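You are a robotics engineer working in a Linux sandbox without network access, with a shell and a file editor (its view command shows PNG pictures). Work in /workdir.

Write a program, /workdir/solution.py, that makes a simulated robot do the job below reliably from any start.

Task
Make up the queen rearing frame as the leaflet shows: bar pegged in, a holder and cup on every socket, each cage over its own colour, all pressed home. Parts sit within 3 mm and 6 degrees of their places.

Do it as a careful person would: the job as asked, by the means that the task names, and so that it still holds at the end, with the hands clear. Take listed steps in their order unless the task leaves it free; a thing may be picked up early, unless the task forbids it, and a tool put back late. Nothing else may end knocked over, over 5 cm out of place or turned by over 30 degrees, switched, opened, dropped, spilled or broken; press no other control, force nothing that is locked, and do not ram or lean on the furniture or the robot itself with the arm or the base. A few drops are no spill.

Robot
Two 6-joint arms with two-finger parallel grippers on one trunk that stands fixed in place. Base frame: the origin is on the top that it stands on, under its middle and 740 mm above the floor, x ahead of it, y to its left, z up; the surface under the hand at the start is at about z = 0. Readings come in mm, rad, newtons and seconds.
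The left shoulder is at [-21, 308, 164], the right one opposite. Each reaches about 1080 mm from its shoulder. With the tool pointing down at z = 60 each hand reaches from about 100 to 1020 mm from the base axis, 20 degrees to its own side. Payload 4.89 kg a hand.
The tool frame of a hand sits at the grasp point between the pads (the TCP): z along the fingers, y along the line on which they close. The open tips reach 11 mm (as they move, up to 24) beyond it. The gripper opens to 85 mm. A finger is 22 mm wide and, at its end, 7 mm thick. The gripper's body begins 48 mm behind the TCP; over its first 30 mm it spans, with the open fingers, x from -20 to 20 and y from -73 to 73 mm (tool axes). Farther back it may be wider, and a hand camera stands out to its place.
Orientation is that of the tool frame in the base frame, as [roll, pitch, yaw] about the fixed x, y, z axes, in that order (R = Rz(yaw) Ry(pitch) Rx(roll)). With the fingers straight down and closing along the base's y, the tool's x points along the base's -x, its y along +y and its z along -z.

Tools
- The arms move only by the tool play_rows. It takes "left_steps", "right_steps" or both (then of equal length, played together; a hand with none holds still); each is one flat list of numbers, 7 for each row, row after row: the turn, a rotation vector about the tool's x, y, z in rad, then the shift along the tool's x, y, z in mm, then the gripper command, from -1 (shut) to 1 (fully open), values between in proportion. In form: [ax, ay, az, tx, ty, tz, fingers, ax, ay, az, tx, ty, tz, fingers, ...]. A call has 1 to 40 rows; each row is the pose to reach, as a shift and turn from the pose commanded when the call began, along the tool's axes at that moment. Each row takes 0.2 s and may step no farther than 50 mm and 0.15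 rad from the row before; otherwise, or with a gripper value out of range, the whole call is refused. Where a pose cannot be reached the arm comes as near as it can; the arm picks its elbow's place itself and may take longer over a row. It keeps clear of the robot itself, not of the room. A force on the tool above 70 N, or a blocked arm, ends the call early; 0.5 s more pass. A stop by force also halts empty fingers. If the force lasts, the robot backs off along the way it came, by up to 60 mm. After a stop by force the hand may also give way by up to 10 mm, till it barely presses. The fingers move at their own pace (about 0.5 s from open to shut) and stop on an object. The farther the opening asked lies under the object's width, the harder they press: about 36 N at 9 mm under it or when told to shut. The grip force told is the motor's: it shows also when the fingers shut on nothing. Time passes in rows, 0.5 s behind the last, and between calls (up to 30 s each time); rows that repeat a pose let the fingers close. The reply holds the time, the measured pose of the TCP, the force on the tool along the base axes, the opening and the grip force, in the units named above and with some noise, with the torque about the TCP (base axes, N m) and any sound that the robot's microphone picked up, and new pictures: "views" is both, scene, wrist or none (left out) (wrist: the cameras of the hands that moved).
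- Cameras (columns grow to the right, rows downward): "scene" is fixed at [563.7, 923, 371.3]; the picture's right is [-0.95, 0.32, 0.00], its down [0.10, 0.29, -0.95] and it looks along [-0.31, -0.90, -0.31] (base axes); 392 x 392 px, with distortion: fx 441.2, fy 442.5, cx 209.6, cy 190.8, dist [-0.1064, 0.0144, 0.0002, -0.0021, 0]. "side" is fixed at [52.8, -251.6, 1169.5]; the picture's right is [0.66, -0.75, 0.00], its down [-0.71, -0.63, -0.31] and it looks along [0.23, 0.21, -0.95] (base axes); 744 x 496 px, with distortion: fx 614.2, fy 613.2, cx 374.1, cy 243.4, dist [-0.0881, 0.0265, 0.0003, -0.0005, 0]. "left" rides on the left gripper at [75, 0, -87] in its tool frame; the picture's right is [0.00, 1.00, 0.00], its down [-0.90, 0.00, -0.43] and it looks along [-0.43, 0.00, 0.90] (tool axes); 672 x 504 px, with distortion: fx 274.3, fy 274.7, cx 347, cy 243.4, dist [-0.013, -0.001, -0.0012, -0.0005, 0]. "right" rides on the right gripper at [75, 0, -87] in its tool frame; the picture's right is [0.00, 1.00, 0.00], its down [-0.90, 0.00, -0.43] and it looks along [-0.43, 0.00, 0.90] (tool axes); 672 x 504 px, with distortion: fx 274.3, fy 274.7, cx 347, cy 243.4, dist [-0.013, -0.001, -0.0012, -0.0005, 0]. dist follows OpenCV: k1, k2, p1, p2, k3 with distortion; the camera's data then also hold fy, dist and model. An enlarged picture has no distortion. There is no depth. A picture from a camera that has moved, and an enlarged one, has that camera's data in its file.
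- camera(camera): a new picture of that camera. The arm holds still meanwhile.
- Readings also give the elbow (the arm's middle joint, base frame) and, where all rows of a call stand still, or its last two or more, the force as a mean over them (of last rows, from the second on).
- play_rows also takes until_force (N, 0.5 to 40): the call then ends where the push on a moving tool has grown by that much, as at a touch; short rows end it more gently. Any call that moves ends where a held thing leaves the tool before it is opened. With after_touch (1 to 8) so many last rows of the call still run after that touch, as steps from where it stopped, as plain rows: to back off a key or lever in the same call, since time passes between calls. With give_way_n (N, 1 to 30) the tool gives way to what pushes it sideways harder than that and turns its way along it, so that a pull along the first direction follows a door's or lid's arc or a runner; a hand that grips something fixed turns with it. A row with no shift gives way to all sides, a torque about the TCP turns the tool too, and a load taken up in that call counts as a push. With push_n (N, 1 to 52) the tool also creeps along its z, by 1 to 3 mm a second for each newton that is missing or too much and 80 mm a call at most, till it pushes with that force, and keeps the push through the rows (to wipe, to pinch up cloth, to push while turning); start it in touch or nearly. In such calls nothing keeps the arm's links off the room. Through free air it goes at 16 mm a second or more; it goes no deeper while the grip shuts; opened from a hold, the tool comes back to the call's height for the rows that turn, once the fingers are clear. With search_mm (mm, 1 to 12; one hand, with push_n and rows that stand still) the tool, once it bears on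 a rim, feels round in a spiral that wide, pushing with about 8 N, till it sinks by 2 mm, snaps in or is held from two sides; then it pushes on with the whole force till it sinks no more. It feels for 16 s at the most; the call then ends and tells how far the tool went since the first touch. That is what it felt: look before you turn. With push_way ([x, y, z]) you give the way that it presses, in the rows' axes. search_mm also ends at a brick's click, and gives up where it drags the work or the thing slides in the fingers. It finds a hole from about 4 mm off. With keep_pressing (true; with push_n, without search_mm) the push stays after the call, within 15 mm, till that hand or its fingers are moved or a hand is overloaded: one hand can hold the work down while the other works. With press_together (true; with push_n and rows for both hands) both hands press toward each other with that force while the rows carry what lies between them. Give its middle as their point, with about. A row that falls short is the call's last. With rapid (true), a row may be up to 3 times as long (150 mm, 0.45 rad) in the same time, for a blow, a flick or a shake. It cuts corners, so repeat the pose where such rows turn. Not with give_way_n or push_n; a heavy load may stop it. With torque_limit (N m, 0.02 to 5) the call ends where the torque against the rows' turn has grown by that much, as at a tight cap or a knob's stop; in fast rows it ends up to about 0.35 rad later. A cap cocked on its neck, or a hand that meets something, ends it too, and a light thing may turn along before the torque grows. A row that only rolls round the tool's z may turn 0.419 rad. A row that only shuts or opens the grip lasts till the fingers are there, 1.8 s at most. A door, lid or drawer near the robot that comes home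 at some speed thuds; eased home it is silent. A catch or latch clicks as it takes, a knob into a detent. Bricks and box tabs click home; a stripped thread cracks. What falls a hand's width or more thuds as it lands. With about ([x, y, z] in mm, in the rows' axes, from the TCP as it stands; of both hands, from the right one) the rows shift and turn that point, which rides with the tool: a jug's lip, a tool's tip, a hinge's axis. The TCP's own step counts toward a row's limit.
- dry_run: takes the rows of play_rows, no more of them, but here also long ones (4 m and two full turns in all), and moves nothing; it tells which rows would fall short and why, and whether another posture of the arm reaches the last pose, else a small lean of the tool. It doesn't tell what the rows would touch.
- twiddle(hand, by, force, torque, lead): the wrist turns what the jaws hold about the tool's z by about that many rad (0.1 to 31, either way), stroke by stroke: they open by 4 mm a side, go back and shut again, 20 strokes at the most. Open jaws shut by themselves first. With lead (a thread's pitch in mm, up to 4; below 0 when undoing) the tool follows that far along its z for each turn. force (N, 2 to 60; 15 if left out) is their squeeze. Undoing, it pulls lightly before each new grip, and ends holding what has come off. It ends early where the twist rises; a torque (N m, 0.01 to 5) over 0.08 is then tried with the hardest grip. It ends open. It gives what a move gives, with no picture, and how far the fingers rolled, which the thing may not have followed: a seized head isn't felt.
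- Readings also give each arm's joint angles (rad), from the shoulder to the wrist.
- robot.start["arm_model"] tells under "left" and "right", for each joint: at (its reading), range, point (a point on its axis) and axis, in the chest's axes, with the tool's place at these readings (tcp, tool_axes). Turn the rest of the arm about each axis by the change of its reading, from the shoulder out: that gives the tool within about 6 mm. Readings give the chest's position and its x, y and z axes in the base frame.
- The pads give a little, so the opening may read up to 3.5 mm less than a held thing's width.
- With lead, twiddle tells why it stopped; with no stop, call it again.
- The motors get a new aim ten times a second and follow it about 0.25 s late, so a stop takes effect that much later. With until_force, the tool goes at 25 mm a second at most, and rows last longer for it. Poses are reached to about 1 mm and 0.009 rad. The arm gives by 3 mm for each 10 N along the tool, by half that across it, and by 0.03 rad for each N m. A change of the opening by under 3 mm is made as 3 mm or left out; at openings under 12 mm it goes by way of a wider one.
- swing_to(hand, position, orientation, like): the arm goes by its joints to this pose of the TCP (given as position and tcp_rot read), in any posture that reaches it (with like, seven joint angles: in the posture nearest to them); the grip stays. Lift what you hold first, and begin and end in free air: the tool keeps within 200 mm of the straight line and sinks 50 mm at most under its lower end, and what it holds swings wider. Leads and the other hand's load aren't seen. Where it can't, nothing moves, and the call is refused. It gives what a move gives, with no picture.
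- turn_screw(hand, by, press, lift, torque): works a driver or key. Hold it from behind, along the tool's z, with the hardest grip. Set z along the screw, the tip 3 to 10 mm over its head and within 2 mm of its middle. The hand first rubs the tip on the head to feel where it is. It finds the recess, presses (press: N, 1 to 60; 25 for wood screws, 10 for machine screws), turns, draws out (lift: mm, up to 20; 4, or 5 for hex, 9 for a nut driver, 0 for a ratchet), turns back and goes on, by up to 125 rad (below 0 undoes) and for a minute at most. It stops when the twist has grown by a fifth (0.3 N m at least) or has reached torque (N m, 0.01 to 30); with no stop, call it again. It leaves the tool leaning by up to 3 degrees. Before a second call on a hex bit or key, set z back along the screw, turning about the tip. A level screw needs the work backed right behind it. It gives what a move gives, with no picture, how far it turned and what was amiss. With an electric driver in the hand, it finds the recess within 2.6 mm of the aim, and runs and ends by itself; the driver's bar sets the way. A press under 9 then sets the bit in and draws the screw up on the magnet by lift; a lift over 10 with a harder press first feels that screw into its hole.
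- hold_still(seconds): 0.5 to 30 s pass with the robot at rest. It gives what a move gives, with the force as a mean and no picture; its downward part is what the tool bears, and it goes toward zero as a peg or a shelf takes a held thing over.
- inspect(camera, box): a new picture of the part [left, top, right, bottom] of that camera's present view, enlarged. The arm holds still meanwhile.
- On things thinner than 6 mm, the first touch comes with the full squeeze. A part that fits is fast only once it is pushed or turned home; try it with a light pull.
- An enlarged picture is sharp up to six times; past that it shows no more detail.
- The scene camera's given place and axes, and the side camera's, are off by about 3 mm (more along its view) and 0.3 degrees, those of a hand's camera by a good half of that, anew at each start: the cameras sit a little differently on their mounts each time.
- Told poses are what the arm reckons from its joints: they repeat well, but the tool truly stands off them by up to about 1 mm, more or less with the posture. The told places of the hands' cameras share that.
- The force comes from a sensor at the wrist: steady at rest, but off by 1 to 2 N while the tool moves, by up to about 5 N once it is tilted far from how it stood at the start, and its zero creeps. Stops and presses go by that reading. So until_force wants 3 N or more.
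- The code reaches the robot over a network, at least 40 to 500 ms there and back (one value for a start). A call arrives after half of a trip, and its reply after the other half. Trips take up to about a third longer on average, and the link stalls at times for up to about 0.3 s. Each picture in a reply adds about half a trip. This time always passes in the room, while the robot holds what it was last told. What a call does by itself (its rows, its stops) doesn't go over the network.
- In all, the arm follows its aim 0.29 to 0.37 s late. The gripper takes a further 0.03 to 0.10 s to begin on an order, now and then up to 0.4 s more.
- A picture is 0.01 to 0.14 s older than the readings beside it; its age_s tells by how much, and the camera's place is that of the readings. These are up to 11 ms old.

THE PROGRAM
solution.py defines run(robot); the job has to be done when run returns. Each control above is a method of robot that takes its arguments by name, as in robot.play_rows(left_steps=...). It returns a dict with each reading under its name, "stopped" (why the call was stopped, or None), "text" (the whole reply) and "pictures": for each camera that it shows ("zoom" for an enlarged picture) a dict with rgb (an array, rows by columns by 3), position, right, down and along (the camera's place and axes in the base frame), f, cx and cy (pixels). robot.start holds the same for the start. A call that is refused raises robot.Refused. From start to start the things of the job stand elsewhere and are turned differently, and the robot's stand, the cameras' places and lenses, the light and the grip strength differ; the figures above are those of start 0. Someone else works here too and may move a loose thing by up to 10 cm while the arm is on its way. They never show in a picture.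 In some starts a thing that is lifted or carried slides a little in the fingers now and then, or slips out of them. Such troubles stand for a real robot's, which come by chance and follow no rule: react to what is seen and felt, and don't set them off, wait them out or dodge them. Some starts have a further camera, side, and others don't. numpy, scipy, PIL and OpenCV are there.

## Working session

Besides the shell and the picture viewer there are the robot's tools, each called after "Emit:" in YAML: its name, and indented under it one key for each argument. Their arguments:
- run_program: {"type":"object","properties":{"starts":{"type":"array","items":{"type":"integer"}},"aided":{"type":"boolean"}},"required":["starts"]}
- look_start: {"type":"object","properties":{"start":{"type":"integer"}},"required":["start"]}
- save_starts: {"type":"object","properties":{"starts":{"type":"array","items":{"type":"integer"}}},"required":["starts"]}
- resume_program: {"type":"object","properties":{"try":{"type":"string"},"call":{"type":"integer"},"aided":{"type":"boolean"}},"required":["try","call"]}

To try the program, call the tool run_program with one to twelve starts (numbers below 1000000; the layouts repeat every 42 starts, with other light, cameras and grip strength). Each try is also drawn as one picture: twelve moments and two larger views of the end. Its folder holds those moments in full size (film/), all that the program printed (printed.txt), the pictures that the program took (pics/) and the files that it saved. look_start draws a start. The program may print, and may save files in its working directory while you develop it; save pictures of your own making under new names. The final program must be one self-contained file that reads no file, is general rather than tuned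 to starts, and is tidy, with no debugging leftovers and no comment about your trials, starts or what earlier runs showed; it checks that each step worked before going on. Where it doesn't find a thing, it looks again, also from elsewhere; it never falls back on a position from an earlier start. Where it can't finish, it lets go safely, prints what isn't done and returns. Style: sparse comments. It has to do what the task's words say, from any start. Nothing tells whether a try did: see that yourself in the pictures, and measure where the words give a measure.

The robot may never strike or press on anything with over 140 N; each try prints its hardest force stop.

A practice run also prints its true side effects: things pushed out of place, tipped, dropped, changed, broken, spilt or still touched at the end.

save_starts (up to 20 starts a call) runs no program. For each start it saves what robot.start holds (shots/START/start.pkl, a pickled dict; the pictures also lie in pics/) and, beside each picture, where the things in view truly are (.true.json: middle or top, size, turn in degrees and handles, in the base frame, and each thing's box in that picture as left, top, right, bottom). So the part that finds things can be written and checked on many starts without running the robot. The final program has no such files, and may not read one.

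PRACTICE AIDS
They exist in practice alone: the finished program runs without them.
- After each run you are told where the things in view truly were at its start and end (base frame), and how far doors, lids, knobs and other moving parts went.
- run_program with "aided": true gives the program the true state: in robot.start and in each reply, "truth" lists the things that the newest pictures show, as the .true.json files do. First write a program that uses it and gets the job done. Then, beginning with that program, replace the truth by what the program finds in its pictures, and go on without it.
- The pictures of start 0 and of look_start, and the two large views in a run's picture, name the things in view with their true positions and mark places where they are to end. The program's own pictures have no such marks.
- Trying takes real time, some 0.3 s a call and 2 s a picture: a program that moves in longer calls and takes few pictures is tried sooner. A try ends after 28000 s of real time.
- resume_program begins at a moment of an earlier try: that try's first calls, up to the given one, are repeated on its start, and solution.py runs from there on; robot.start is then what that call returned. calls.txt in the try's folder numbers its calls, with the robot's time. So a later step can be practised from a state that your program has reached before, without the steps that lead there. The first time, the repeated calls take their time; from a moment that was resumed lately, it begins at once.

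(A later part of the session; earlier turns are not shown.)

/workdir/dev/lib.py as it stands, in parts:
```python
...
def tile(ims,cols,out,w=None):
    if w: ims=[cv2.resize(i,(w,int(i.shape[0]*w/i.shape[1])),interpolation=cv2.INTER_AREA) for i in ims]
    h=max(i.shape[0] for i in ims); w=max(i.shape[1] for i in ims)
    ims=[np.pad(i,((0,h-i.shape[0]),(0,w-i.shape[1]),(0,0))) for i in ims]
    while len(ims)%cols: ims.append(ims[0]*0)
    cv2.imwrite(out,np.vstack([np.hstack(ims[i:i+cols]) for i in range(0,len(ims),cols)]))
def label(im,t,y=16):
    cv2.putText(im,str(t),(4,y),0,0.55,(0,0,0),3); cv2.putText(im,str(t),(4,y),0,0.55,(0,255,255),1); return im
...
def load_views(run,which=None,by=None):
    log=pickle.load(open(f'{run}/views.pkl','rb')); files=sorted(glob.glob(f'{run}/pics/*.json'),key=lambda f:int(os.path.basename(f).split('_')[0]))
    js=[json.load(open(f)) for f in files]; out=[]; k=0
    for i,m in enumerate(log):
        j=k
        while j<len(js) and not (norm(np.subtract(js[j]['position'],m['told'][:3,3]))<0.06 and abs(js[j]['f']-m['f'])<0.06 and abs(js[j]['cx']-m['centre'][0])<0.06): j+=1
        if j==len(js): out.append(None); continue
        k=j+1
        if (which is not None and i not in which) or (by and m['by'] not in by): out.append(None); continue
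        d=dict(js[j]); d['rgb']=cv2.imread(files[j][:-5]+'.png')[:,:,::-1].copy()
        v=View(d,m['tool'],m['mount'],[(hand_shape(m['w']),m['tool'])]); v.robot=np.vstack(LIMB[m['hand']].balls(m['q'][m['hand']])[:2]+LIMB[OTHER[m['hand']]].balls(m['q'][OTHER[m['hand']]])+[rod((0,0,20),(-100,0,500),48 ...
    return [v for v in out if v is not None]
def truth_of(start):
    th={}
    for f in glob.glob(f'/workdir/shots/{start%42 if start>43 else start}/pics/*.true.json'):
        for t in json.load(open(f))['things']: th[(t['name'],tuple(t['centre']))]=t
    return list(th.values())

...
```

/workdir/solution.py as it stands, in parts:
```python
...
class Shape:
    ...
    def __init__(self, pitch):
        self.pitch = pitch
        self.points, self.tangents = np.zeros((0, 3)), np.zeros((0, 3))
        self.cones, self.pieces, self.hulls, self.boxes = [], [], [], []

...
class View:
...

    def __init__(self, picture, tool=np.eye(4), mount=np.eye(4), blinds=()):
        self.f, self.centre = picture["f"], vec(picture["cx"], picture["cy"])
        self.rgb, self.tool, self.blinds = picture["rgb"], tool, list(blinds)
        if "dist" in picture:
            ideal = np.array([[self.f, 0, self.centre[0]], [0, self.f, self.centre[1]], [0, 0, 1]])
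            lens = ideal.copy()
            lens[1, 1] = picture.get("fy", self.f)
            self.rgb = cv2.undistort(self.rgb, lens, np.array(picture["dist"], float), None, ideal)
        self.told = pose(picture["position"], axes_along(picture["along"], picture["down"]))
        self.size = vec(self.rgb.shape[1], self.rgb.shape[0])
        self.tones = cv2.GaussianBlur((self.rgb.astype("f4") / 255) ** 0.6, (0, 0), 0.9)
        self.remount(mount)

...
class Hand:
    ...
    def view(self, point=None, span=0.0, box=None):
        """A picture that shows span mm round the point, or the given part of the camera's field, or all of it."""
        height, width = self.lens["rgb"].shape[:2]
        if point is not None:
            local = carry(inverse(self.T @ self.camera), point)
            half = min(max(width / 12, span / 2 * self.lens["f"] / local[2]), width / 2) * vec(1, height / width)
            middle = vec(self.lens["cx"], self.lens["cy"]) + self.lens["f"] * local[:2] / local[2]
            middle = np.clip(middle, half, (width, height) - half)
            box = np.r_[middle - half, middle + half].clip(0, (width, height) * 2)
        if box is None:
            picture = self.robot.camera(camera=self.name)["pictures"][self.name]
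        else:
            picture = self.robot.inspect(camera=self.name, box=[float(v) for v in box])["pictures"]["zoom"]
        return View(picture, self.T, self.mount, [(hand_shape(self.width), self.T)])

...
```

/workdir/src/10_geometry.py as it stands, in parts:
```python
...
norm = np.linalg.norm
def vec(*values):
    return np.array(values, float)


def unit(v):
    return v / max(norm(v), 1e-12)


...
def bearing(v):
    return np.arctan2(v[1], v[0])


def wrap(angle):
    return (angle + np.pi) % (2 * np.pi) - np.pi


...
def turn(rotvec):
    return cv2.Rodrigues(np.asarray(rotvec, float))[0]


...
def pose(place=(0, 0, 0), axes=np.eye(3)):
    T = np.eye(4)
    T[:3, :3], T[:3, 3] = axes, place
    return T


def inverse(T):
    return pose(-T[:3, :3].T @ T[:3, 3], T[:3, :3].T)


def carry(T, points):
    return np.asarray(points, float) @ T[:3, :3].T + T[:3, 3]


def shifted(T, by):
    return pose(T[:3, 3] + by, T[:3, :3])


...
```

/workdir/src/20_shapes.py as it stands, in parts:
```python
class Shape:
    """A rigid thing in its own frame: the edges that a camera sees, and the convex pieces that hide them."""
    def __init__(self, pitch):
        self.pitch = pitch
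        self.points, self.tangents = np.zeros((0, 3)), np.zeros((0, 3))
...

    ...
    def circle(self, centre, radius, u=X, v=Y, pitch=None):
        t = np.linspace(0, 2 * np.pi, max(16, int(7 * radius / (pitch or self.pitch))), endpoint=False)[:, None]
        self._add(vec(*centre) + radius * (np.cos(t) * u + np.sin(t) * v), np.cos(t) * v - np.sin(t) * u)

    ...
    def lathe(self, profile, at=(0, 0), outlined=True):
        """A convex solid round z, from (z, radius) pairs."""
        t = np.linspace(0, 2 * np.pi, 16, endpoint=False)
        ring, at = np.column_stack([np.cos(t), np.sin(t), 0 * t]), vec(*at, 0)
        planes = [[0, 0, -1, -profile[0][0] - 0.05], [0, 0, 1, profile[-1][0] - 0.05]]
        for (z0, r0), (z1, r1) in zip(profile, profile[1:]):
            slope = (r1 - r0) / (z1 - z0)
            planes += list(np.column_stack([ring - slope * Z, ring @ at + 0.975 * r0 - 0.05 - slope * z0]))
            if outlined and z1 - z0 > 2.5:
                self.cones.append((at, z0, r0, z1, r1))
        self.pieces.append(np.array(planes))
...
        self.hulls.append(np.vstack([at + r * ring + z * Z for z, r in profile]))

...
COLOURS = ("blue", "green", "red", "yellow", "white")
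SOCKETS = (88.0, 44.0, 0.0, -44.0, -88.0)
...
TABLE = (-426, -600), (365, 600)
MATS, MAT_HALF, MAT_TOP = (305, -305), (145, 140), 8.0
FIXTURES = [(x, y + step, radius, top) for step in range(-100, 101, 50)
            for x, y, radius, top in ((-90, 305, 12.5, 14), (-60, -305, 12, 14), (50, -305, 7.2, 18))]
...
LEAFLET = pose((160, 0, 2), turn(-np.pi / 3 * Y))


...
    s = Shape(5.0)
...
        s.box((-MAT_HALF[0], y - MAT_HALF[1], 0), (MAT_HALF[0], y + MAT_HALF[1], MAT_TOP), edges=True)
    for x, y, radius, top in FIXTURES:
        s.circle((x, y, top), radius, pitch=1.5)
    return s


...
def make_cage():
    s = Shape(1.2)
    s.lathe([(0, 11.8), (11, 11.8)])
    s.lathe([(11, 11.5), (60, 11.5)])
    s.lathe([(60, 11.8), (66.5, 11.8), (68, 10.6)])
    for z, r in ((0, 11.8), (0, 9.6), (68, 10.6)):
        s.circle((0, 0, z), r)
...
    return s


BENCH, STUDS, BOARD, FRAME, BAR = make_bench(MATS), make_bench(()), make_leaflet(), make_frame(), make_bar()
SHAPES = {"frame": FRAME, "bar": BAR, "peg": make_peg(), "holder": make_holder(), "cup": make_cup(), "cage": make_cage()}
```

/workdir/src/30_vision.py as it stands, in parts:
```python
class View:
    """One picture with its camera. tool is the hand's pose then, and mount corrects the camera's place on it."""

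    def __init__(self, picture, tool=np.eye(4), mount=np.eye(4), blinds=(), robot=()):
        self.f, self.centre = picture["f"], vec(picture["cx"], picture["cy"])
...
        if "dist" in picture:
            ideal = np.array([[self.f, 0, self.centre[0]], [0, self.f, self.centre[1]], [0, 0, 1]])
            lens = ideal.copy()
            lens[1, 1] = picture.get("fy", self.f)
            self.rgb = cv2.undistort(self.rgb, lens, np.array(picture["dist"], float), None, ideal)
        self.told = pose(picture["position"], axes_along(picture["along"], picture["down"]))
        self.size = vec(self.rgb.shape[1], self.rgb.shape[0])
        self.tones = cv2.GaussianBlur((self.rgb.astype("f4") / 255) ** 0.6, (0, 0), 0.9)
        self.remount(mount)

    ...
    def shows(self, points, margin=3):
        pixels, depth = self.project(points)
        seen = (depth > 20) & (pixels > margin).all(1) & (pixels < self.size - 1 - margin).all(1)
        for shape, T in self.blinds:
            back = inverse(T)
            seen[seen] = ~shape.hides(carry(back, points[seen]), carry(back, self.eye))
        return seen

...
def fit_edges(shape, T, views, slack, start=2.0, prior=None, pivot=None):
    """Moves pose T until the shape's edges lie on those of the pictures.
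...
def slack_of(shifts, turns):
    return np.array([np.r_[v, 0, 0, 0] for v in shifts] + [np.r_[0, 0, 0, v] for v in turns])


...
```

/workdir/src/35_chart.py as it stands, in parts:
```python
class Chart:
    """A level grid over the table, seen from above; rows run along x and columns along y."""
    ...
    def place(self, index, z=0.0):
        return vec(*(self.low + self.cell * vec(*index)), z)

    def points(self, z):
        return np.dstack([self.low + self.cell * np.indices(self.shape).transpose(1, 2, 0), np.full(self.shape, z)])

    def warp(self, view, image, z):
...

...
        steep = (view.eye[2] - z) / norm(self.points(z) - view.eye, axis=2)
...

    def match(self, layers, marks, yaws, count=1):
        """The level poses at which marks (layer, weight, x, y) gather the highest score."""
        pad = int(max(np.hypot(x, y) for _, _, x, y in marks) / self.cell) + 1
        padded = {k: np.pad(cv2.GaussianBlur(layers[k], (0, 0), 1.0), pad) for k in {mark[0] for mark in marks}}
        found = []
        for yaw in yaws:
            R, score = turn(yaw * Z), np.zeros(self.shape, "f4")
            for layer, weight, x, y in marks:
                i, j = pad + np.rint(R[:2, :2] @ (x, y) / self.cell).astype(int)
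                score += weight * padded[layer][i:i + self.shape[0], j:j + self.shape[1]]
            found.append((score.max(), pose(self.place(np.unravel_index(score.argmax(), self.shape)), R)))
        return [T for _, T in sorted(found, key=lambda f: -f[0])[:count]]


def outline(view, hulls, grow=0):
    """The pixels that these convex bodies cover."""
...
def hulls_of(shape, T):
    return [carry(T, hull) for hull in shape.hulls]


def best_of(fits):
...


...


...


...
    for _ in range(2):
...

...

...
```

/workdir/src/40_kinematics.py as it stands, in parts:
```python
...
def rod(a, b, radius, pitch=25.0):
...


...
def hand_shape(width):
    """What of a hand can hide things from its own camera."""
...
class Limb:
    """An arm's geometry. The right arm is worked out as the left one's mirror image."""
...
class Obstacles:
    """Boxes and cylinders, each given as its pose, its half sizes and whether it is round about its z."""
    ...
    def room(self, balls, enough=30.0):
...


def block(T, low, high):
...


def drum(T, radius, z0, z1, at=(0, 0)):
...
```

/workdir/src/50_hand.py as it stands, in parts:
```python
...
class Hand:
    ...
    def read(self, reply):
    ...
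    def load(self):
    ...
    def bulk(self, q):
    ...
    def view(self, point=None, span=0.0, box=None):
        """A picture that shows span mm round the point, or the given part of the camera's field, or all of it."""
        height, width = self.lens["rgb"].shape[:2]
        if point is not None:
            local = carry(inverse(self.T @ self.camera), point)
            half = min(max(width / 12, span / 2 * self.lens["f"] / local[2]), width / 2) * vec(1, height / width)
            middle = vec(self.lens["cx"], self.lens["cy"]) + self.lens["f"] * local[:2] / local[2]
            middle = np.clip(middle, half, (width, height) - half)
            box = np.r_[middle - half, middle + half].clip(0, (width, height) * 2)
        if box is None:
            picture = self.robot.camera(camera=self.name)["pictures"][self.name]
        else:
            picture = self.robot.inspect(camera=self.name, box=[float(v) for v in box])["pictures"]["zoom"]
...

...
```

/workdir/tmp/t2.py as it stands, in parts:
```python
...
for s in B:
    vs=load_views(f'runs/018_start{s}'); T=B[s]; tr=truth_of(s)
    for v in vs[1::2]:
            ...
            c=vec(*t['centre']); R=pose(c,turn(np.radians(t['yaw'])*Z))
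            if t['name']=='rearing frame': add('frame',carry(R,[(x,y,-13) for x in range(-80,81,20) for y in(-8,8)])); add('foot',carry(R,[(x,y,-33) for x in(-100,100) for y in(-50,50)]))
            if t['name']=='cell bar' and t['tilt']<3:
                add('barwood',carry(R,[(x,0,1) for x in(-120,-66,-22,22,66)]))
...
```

View /workdir/tmp/a.png

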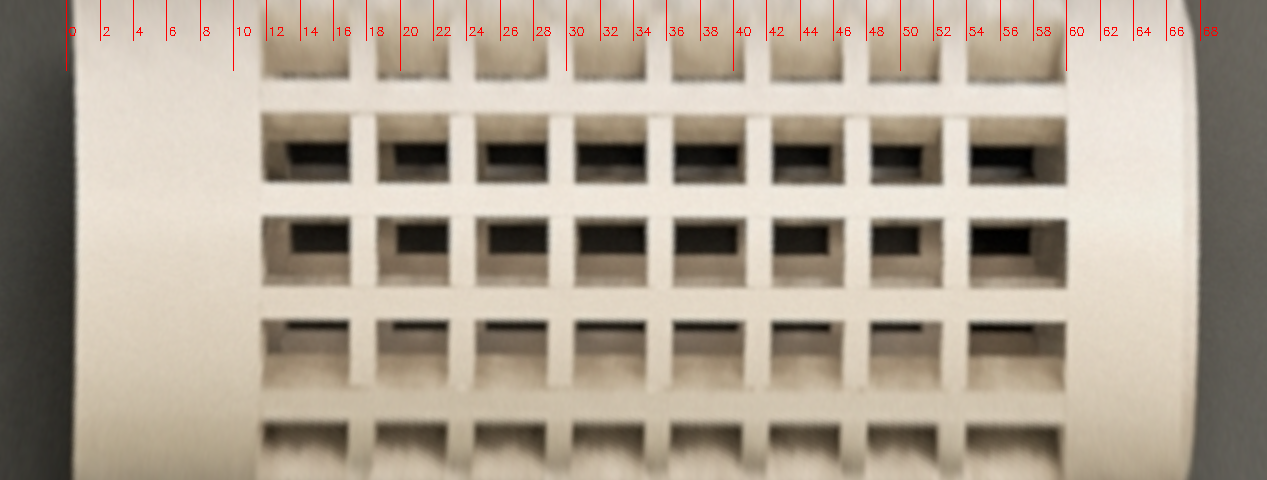

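```bash
cd /workdir && python - <<'EOF'
s=open('src/20_shapes.py').read()
s=s.replace('''    for z, r in ((0, 11.8), (0, 9.6), (68, 10.6)):
        s.circle((0, 0, z), r)
''','''    for z, r in ((0, 11.8), (0, 9.6), (68, 10.6)):
        s.circle((0, 0, z), r)
    for z in (11.4, 59.7):
        s.circle((0, 0, z), 11.8, pitch=0.6)
''')
open('src/20_shapes.py','w').write(s)
s=open('src/35_chart.py').read()
a=s.index("    def merge("); b=s.index("    def match(")
s=s[:a]+'''    def weight(self, view, mask, z):
        """How much a picture counts in each cell: most where it looks straight down, and nothing outside the mask."""
        steep = (view.eye[2] - z) / norm(self.points(z) - view.eye, axis=2)
        return (steep ** 14 * (view.f / view.eye[2]) ** 2 * (self.warp(view, mask.astype("f4"), z) > 0.98)).astype("f4")

'''+s[b:]
a=s.index("def find_bench")
s=s[:a]+'''def ramp(value, low, high):
    return np.clip((value - low) / (high - low), 0, 1)


def blended(layers, weights):
    return sum(layer * weight for layer, weight in zip(layers, weights)) / (sum(weights) + 1e-12)


def tints(rgb, seen, level, cell):
    """How well each cell matches each colour, judged against the grey of the table and the mats round it."""
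    rgb = rgb.astype("f4") + 2
    ground = (rgb / level[..., None])[seen]
    for _ in range(2):
        grey = np.median(ground, 0)
        off = np.ptp(ground / grey, axis=1) / (ground / grey).max(1)
        ground = ground[off <= max(0.15, np.percentile(off, 30))]
    hue, saturation, value = cv2.split(cv2.cvtColor((rgb / grey).astype("f4"), cv2.COLOR_RGB2HSV))
    hue = (hue + 60) % 360 - 60
    coarse = cv2.resize(np.where(seen, 100 * value / level, 100).clip(1, 255).astype("u1"), None, fx=cell / 4, fy=cell / 4)
    contrast = value * 100 / cv2.resize(cv2.medianBlur(coarse, 21), value.shape[::-1])

    def band(low, high, least):
        return ramp(hue, low - 3, low + 3) * ramp(-hue, -high - 3, 3 - high) * ramp(saturation, least - 0.06, least + 0.06)

    lit = ramp(value, 0.08, 0.2)
    pale = ramp(contrast, 1.15, 1.4) * ramp(-saturation, -0.6, -0.5)
    layers = {"blue": band(205, 255, 0.42) * lit, "green": band(80, 165, 0.33) * lit, "red": band(-25, 9, 0.42) * lit,
              "orange": band(8, 34, 0.36) * lit, "yellow": band(38, 68, 0.5) * lit, "white": pale,
              "cream": np.maximum(pale, band(27, 62, 0.22) * ramp(-saturation, -0.7, -0.6) * ramp(value, 0.4, 0.6)),
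              "bright": np.log(contrast).clip(-0.5, 0.5)}
    return {name: layer * seen for name, layer in layers.items()}
'''
open('src/35_chart.py','w').write(s)
EOF
cat > src/45_scene.py <<'EOF'
LENGTH = {"peg": 59.0, "holder": 21.0, "cup": 17.0, "cage": 68.0}
RADIUS = {"peg": 7.0, "holder": 8.0, "cup": 6.0, "cage": 11.8}
# What a patch of each colour may be, and the least area that it has then.
TINTS = {"blue": (["cage"], 350), "green": (["cage"], 350), "red": (["cage"], 350), "yellow": (["cage"], 350),
         "orange": (["cup", "peg"], 35), "white": (["holder", "cage"], 70)}
TRUNK = [drum(np.eye(4), 45, 0, 90), block(np.eye(4), (-115, -30, 40), (78, 30, 92)),
         block(pose((0, 0, 60), turn(-0.25 * Y)), (-35, -30, 0), (35, 30, 900))]


class Part:
    """A loose or a fitted part. seat is None until it has been put in its place."""

    def __init__(self, kind, T, colour=None):
        self.kind, self.T, self.colour, self.shape = kind, T, colour, SHAPES[kind]
        self.seat, self.troubles = None, 0

    def __str__(self):
        return f"{self.colour} cage" if self.colour else self.kind

    @property
    def middle(self):
        return carry(self.T, (0, 0, LENGTH.get(self.kind, 22) / 2))

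    def solids(self):
        return solids_of(self.shape, self.T)

    def balls(self):
        if self.kind == "bar":
            return rod((-122, 0, 9), (122, 0, 9), 14, 15)
        return rod((0, 0, RADIUS[self.kind] / 2), (0, 0, LENGTH[self.kind] - RADIUS[self.kind] / 2), RADIUS[self.kind], 6)


class Patch:
    """A patch of colour on the table that has not been made out yet."""

    def __init__(self, tint, points):
        self.tint, self.points, self.middle, self.looks = tint, points, points.mean(0), 0

    def solids(self):
        cells = np.unique(np.rint(self.points[:, :2] / 10), axis=0) * 10
        return [drum(np.eye(4), 8, 0, 26 if self.tint in ("orange", "white") else 33, at) for at in cells]


def solids_of(shape, T):
    return [block(T, *box) for box in shape.boxes] + [drum(T, *barrel) for barrel in shape.barrels]


def ball_hull(ball):
    return ball[:3] + ball[3] * 1.1 * np.array([unit(vec(*p)) for p in itertools.product((-1, 0, 1), repeat=3) if any(p)])


class Scene:
    """What is known to stand where."""

    def __init__(self):
        self.bench = self.frame = None
        self.parts, self.patches = [], []

    def obstacles(self, without=()):
        solids = TRUNK + [block(np.eye(4), (-2000, -2000, -200), (2000, 2000, 0))]
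        if self.bench is None:
            return Obstacles(solids + [block(np.eye(4), (0, -800, 0), (900, 800, 90)), block(np.eye(4), (540, -400, 0), (900, 400, 240))])
        solids += solids_of(BENCH, self.bench) + solids_of(BOARD, self.bench @ LEAFLET)
        solids += [drum(self.bench, radius, 0, top, (x, y)) for x, y, radius, top in FIXTURES]
        solids += [block(self.bench, (11, y - 8, 0), (17, y + 8, 12.5)) for y in PEG_RESTS]
        solids += [block(self.bench, (165, -212, 0), (330, 212, 4)), block(self.bench, (300, -212, 0), (330, 212, 240))]
        if self.frame is not None:
            solids += solids_of(FRAME, self.frame)
        return Obstacles(solids + [s for thing in self.parts + self.patches if thing not in without for s in thing.solids()])

    def on_mat(self, points):
        local = np.abs(carry(inverse(self.bench), points))
        return (local[..., 0] < MAT_HALF[0]) & (np.abs(local[..., 1] - MATS[0]) < MAT_HALF[1])

    def fixed(self):
        return [(BOARD, self.bench @ LEAFLET)] + ([] if self.frame is None else [(FRAME, self.frame)])

    def ground(self, view):
        """The pixels that show the table and what is on it, and not the robot, the leaflet or the room."""
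        hulls = [h for blind in view.blinds for h in hulls_of(*blind)]
        hulls += [ball_hull(b) for b in view.robot if norm(b[:3] - view.eye) > b[3] + 25]
        if self.bench is None:
            return ~outline(view, hulls, 4)
        top = [(x, y, 0) for x in (TABLE[0][0] + 4, TABLE[1][0] - 4) for y in (TABLE[0][1] + 4, TABLE[1][1] - 4)]
        wedge = [(x, y, z) for x, z in ((157, 0), (312, 270), (335, 0)) for y in (-213, 213)]
        return outline(view, [carry(self.bench, top)]) & ~outline(view, hulls + [carry(self.bench, wedge)], 3)

    def layers(self, chart, view, z, without=()):
        """The colour layers of a picture, and the cells that it shows with the given things left out."""
        ground = self.ground(view)
        seen = chart.warp(view, ground.astype("f4"), z) > 0.98
        if seen.sum() < 100:
            return None, ground
        level = np.where(self.on_mat(chart.points(z)), 0.74, 1.0)
        return tints(chart.warp(view, view.rgb, z), seen, level, chart.cell), ground

    def find_bench(self, views):
        chart, self.bench, layers = Chart((-100, -800), (850, 800), 4.0), None, []
        for view in views:
            shade = np.log(view.rgb.mean(2, dtype="f4") + 8)
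            contrast = shade - cv2.GaussianBlur(shade, (0, 0), 20 * view.f / view.eye[2])
            layers.append(chart.warp(view, contrast.clip(-0.15, 0.15), MAT_TOP))
        layer = blended(layers, [chart.weight(view, self.ground(view), MAT_TOP) for view in views])
        marks = [(0, -sign, 160 - 8 * sign, y) for y in range(-200, 201, 40) for sign in (1, -1)]
        for y, sign, side, step in itertools.product(MATS, (1, -1), (1, -1), range(-120, 121, 30)):
            marks += [(0, sign, side * (MAT_HALF[0] + 7 * sign), y + step), (0, sign, step, y + side * (MAT_HALF[1] + 7 * sign))]
        self.bench = chart.match([layer], marks, np.arange(-0.3, 0.31, 0.02))[0]
        return self.fit_bench(views)

    def fit_bench(self, views):
        slack = slack_of([10 * X, 10 * Y], [0.02 * Z])
        starts = [shifted(self.bench, by) for by in (0 * X, 4 * X, -4 * X, 4 * Y, -4 * Y)]
        T, _ = best_of(fit_edges(STUDS, T, views, slack, 4.0) for T in starts)
        self.bench, share = fit_edges(BENCH, T, views, slack, 1.0)
        return share


class Overview:
    """The table seen from above, pieced together from several pictures."""

    def __init__(self, scene, views, low=None, high=None):
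        corners = carry(scene.bench, [(*corner, 0) for corner in TABLE])[:, :2]
        self.chart = Chart(corners[0] if low is None else low, corners[1] if high is None else high, 1.5)
        self.scene, self.z, self.views, self.layers, self.grounds = scene, 14.0, [], [], []
        for view in views:
            layers, ground = scene.layers(self.chart, view, self.z)
            if layers:
                self.views.append(view)
                self.layers.append(layers)
                self.grounds.append(ground)
        self.weights = [self.chart.weight(v, ground, self.z) for v, ground in zip(self.views, self.grounds)]

    def coarse(self, names):
        chart = Chart(self.chart.low, self.chart.place(np.subtract(self.chart.shape, 1))[:2], 2 * self.chart.cell)
        return chart, {name: blended([layers[name] for layers in self.layers], self.weights)[::2, ::2] for name in names}

    def showing(self, T, count=6):
        """The pictures that show this place best."""
        views = [view for view in self.views if view.shows(T[None, :3, 3], 20).all()]
        return sorted(views, key=lambda view: norm(view.eye - T[:3, 3]) ** 3 / view.f)[:count]

    def find_frame(self):
        chart, layers = self.coarse(["bright", "cream"])
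        marks = [("bright", -3.0, x, y) for x in (-115, -95, 95, 115) for y in (-52, -38, 38, 52)]
        for x in range(-130, 131, 20):
            marks += [("cream", 1.0, x, -13), ("cream", 1.0, x, 13), ("cream", -0.7, x, -36), ("cream", -0.7, x, 36)]
        guess = chart.match(layers, marks, np.arange(0, np.pi, 0.04))[0]
        views, slack = self.showing(guess), slack_of([10 * X, 10 * Y], [0.05 * Z])
        starts = [guess @ pose(by, turn(yaw * Z)) for yaw in (0, np.pi) for by in (0 * X, 6 * X, -6 * X, 5 * Y, -5 * Y)]
        return best_of(fit_edges(FRAME, T, views, slack, 5.0) for T in starts)

    def find_bar(self):
        chart, layers = self.coarse(["blue", "green", "red", "yellow", "cream", "orange"])
        marks = [("cream", 1.0, x, 0) for x in (-125, -114, -66, -22, 22, 66, 118)] + [("orange", 0.5, x, 0) for x in SOCKETS]
        marks += [(colour, 2.0, x + step, 0) for colour, x in zip(COLOURS[:4], SOCKETS) for step in (-14, 14)]
        marks += [("cream", -1.0, x, y) for x in (-66, -22, 22, 66) for y in (-17, 17)]
        marks += [(colour, -2.0, x, 0) for colour, x in zip(COLOURS[:4], SOCKETS)]
        guess = chart.match(layers, marks, np.arange(0, 2 * np.pi, 0.04))[0]
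        views, slack = self.showing(guess), slack_of(8 * np.eye(3), 0.1 * np.eye(3))
        starts = [guess @ pose((x, 0, z), turn(roll * X)) for x in (-4, 0, 4) for z, roll in ((0, 0), (7, 0))]
        return best_of(fit_edges(BAR, T, views, slack, 4.0) for T in starts)

    def patches(self):
        """The patches of colour that no known thing accounts for."""
        known = [(part.shape, part.T) for part in self.scene.parts] + [(FRAME, self.scene.frame)]
        weights = [self.chart.weight(view, ground & ~outline(view, [h for thing in known for h in hulls_of(*thing)], 3), self.z)
                   for view, ground in zip(self.views, self.grounds)]
        found, taken = [], np.zeros(self.chart.shape, bool)
        for tint, (_, least) in TINTS.items():
            mask = (blended([layers[tint] for layers in self.layers], weights) > 0.4) & ~taken
            labels, _ = ndimage.label(ndimage.binary_closing(mask, iterations=2))
            for i, box in enumerate(ndimage.find_objects(labels)):
                cells = np.argwhere(labels[box] == i + 1) + (box[0].start, box[1].start)
                if len(cells) * self.chart.cell ** 2 > least:
                    found.append(Patch(tint, np.array([self.chart.place(cell, self.z) for cell in cells])))
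                    taken |= ndimage.binary_dilation(labels == i + 1)
        return found
EOF
python - <<'EOF'
s=open('/workdir/src/20_shapes.py').read()
s=s.replace("self.cones, self.pieces, self.hulls, self.boxes = [], [], [], []","self.cones, self.pieces, self.hulls, self.boxes, self.barrels = [], [], [], [], []")
s=s.replace("        self.pieces.append(np.array(planes))\n","        self.pieces.append(np.array(planes))\n        self.barrels.append((max(r for _, r in profile), profile[0][0], profile[-1][0], at[:2]))\n")
s=s.replace("LEAFLET = pose","PEG_RESTS = (265, 345)\nLEAFLET = pose")
s=s.replace('''def make_bench():
    s = Shape(5.0)
    for y in MATS:''','''def make_bench(mats):
    s = Shape(5.0)
    for y in mats:''').replace("BENCH, BOARD, FRAME, BAR = make_bench(),","BENCH, STUDS, BOARD, FRAME, BAR = make_bench(MATS), make_bench(()),")
open('/workdir/src/20_shapes.py','w').write(s)
s=open('/workdir/src/30_vision.py').read()
s=s.replace("mount=np.eye(4), blinds=()):","mount=np.eye(4), blinds=(), robot=()):").replace('self.rgb, self.tool, self.blinds = picture["rgb"], tool, list(blinds)','self.rgb, self.tool, self.blinds, self.robot = picture["rgb"], tool, list(blinds), robot')
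open('/workdir/src/30_vision.py','w').write(s)
s=open('/workdir/src/50_hand.py').read()
s=s.replace("        return View(picture, self.T, self.mount, [(hand_shape(self.width), self.T)])","        robot = np.vstack(self.limb.balls(self.q)[:2] + [self.other.bulk(self.other.q), rod((0, 0, 20), (-100, 0, 500), 48)])\n        return View(picture, self.T, self.mount, [(hand_shape(self.width), self.T)], robot)")
open('/workdir/src/50_hand.py','w').write(s)
s=open('/workdir/dev/lib.py').read()
s=s.replace("v.meta=m; v.number=i;","v.robot=np.vstack(LIMB[m['hand']].balls(m['q'][m['hand']])[:2]+LIMB[OTHER[m['hand']]].balls(m['q'][OTHER[m['hand']]])+[rod((0,0,20),(-100,0,500),48)]); v.meta=m; v.number=i;")
s+='''
START=pickle.load(open('/workdir/shots/0/start.pkl','rb'))
LIMB={n:Limb(START['arm_model'][n],vec(*START['chest position'])) for n in('left','right')}; OTHER={'left':'right','right':'left'}
def chart_image(ov):
    rgb=[ov.chart.warp(v,v.rgb,ov.z).astype('f4') for v in ov.views]
    return blended(rgb,[w[...,None] for w in ov.weights]).astype('u1')[:,:,::-1].copy()
def draw_on(chart,im,hulls,col):
    for h in hulls: cv2.polylines(im,[cv2.convexHull((((h[:,:2]-chart.low)/chart.cell)[:,::-1]*8).astype('i4'))],True,col,1,cv2.LINE_AA,3)
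'''
open('/workdir/dev/lib.py','w').write(s)
EOF
cat > tmp/t4.py <<'EOF'
import sys,time; sys.path.insert(0,'dev')
from lib import *
ims=[]
for s in sys.argv[1:]:
    vs=load_views(f'runs/018_start{s}'); t=time.time(); sc=Scene(); q=sc.find_bench(vs[::2]); t1=time.time()
    ov=Overview(sc,vs); t2=time.time(); sc.frame,qf=ov.find_frame(); B,qb=ov.find_bar(); sc.parts=[Part('bar',B)]; t3=time.time(); ps=ov.patches(); t4=time.time()
    tr={x['name']:x for x in truth_of(int(s))}; f,b=tr['rearing frame'],tr['cell bar']
    print(s,sc.bench[:2,3],round(q,2),'F',sc.frame[:2,3]-f['centre'][:2],round(np.degrees(wrap(bearing(sc.frame[:3,0])-np.radians(f['yaw']))),1),round(qf,2),'B',carry(B,(0,0,11))-b['centre'],round(np.degrees(wrap(bearing(B[:3,0])-np.radians(b['yaw']))),1),round(qb,2),np.diff([t,t1,t2,t3,t4]).round(1),' '.join(f'{p.tint[0]}{int(len(p.points)*2.25)}' for p in ps))
    im=chart_image(ov); draw_on(ov.chart,im,hulls_of(FRAME,sc.frame)[:2]+hulls_of(BAR,B)[:2],(255,0,255))
    for p in ps: draw_on(ov.chart,im,[p.points+d for d in (0,)],{'blue':(255,255,0),'green':(0,255,255),'red':(0,255,255),'yellow':(255,0,0),'orange':(0,255,0),'white':(0,0,255)}[p.tint])
    ims.append(label(im[::-1,::-1].copy(),s))
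tile(ims,2,'tmp/a.png')
EOF
python tmp/t4.py 0 2 8 10 12 15
```

```text
0 [380.07  29.72] 0.54 F [ 0.16 -0.13] 0.4 0.72 B [ 0.78 -0.43 -2.01] -0.1 0.71 [1.6 2.4 3.8 0.5] b1707 g1703 r1728 y1874 o614 o175 o632 o99 o150 o175 o193 w1149 w274 w200 w247 w274 w303 w177 w1737
2 [381.87 125.71] 0.52 F [ 1.81 -3.61] 179.0 0.43 B [ 4.21 -3.01 -2.22] -0.0 0.65 [1.5 2.5 3.7 0.4] b1784 g1764 r1860 y2009 o607 o636 o146 o137 o182 o202 o220 w319 w267 w294 w265 w310 w1698
8 [331.29  29.28] 0.54 F [ 0.58 -0.06] -179.5 0.56 B [ 2.74 -1.07 -2.98] -0.3 0.69 [1.3 2.  3.9 0.4] b1642 g1640 r1660 y1500 o594 o110 o621 o164 o173 o137 o168 w1032 w2146 w1568 w76 w148 w216 w200 w227 w202 w355 w1410
10 [380.93 129.14] 0.53 F [ 4.78 -0.72] 1.0 0.44 B [ 3.43 -0.77 -1.8 ] -0.2 0.7 [1.5 2.  3.6 0.4] b1923 g1890 r1948 y1993 o216 o105 o171 o578 o141 o627 o191 w200 w247 w274 w261 w299 w1626
12 [380.15 131.41] 0.54 F [ 0.88 -0.13] -179.6 0.65 B [ 0.12 -0.29  1.32] 0.2 0.65 [1.5 2.  3.8 0.4] b1761 g1759 r1847 y1948 o139 o659 o119 o697 o139 o182 o249 w193 w72 w245 w263 w310 w177 w369 w279 w1629 w432
15 [378.85 -70.1 ] 0.55 F [ 0.21 -2.28] 179.7 0.65 B [ 0.58 -1.72  1.18] -0.1 0.72 [1.5 2.  3.8 0.4] b1656 g1660 r1752 y1973 o614 o105 o596 o155 o182 o162 o189 w94 w387 w216 w216 w207 w186 w243 w1581
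```

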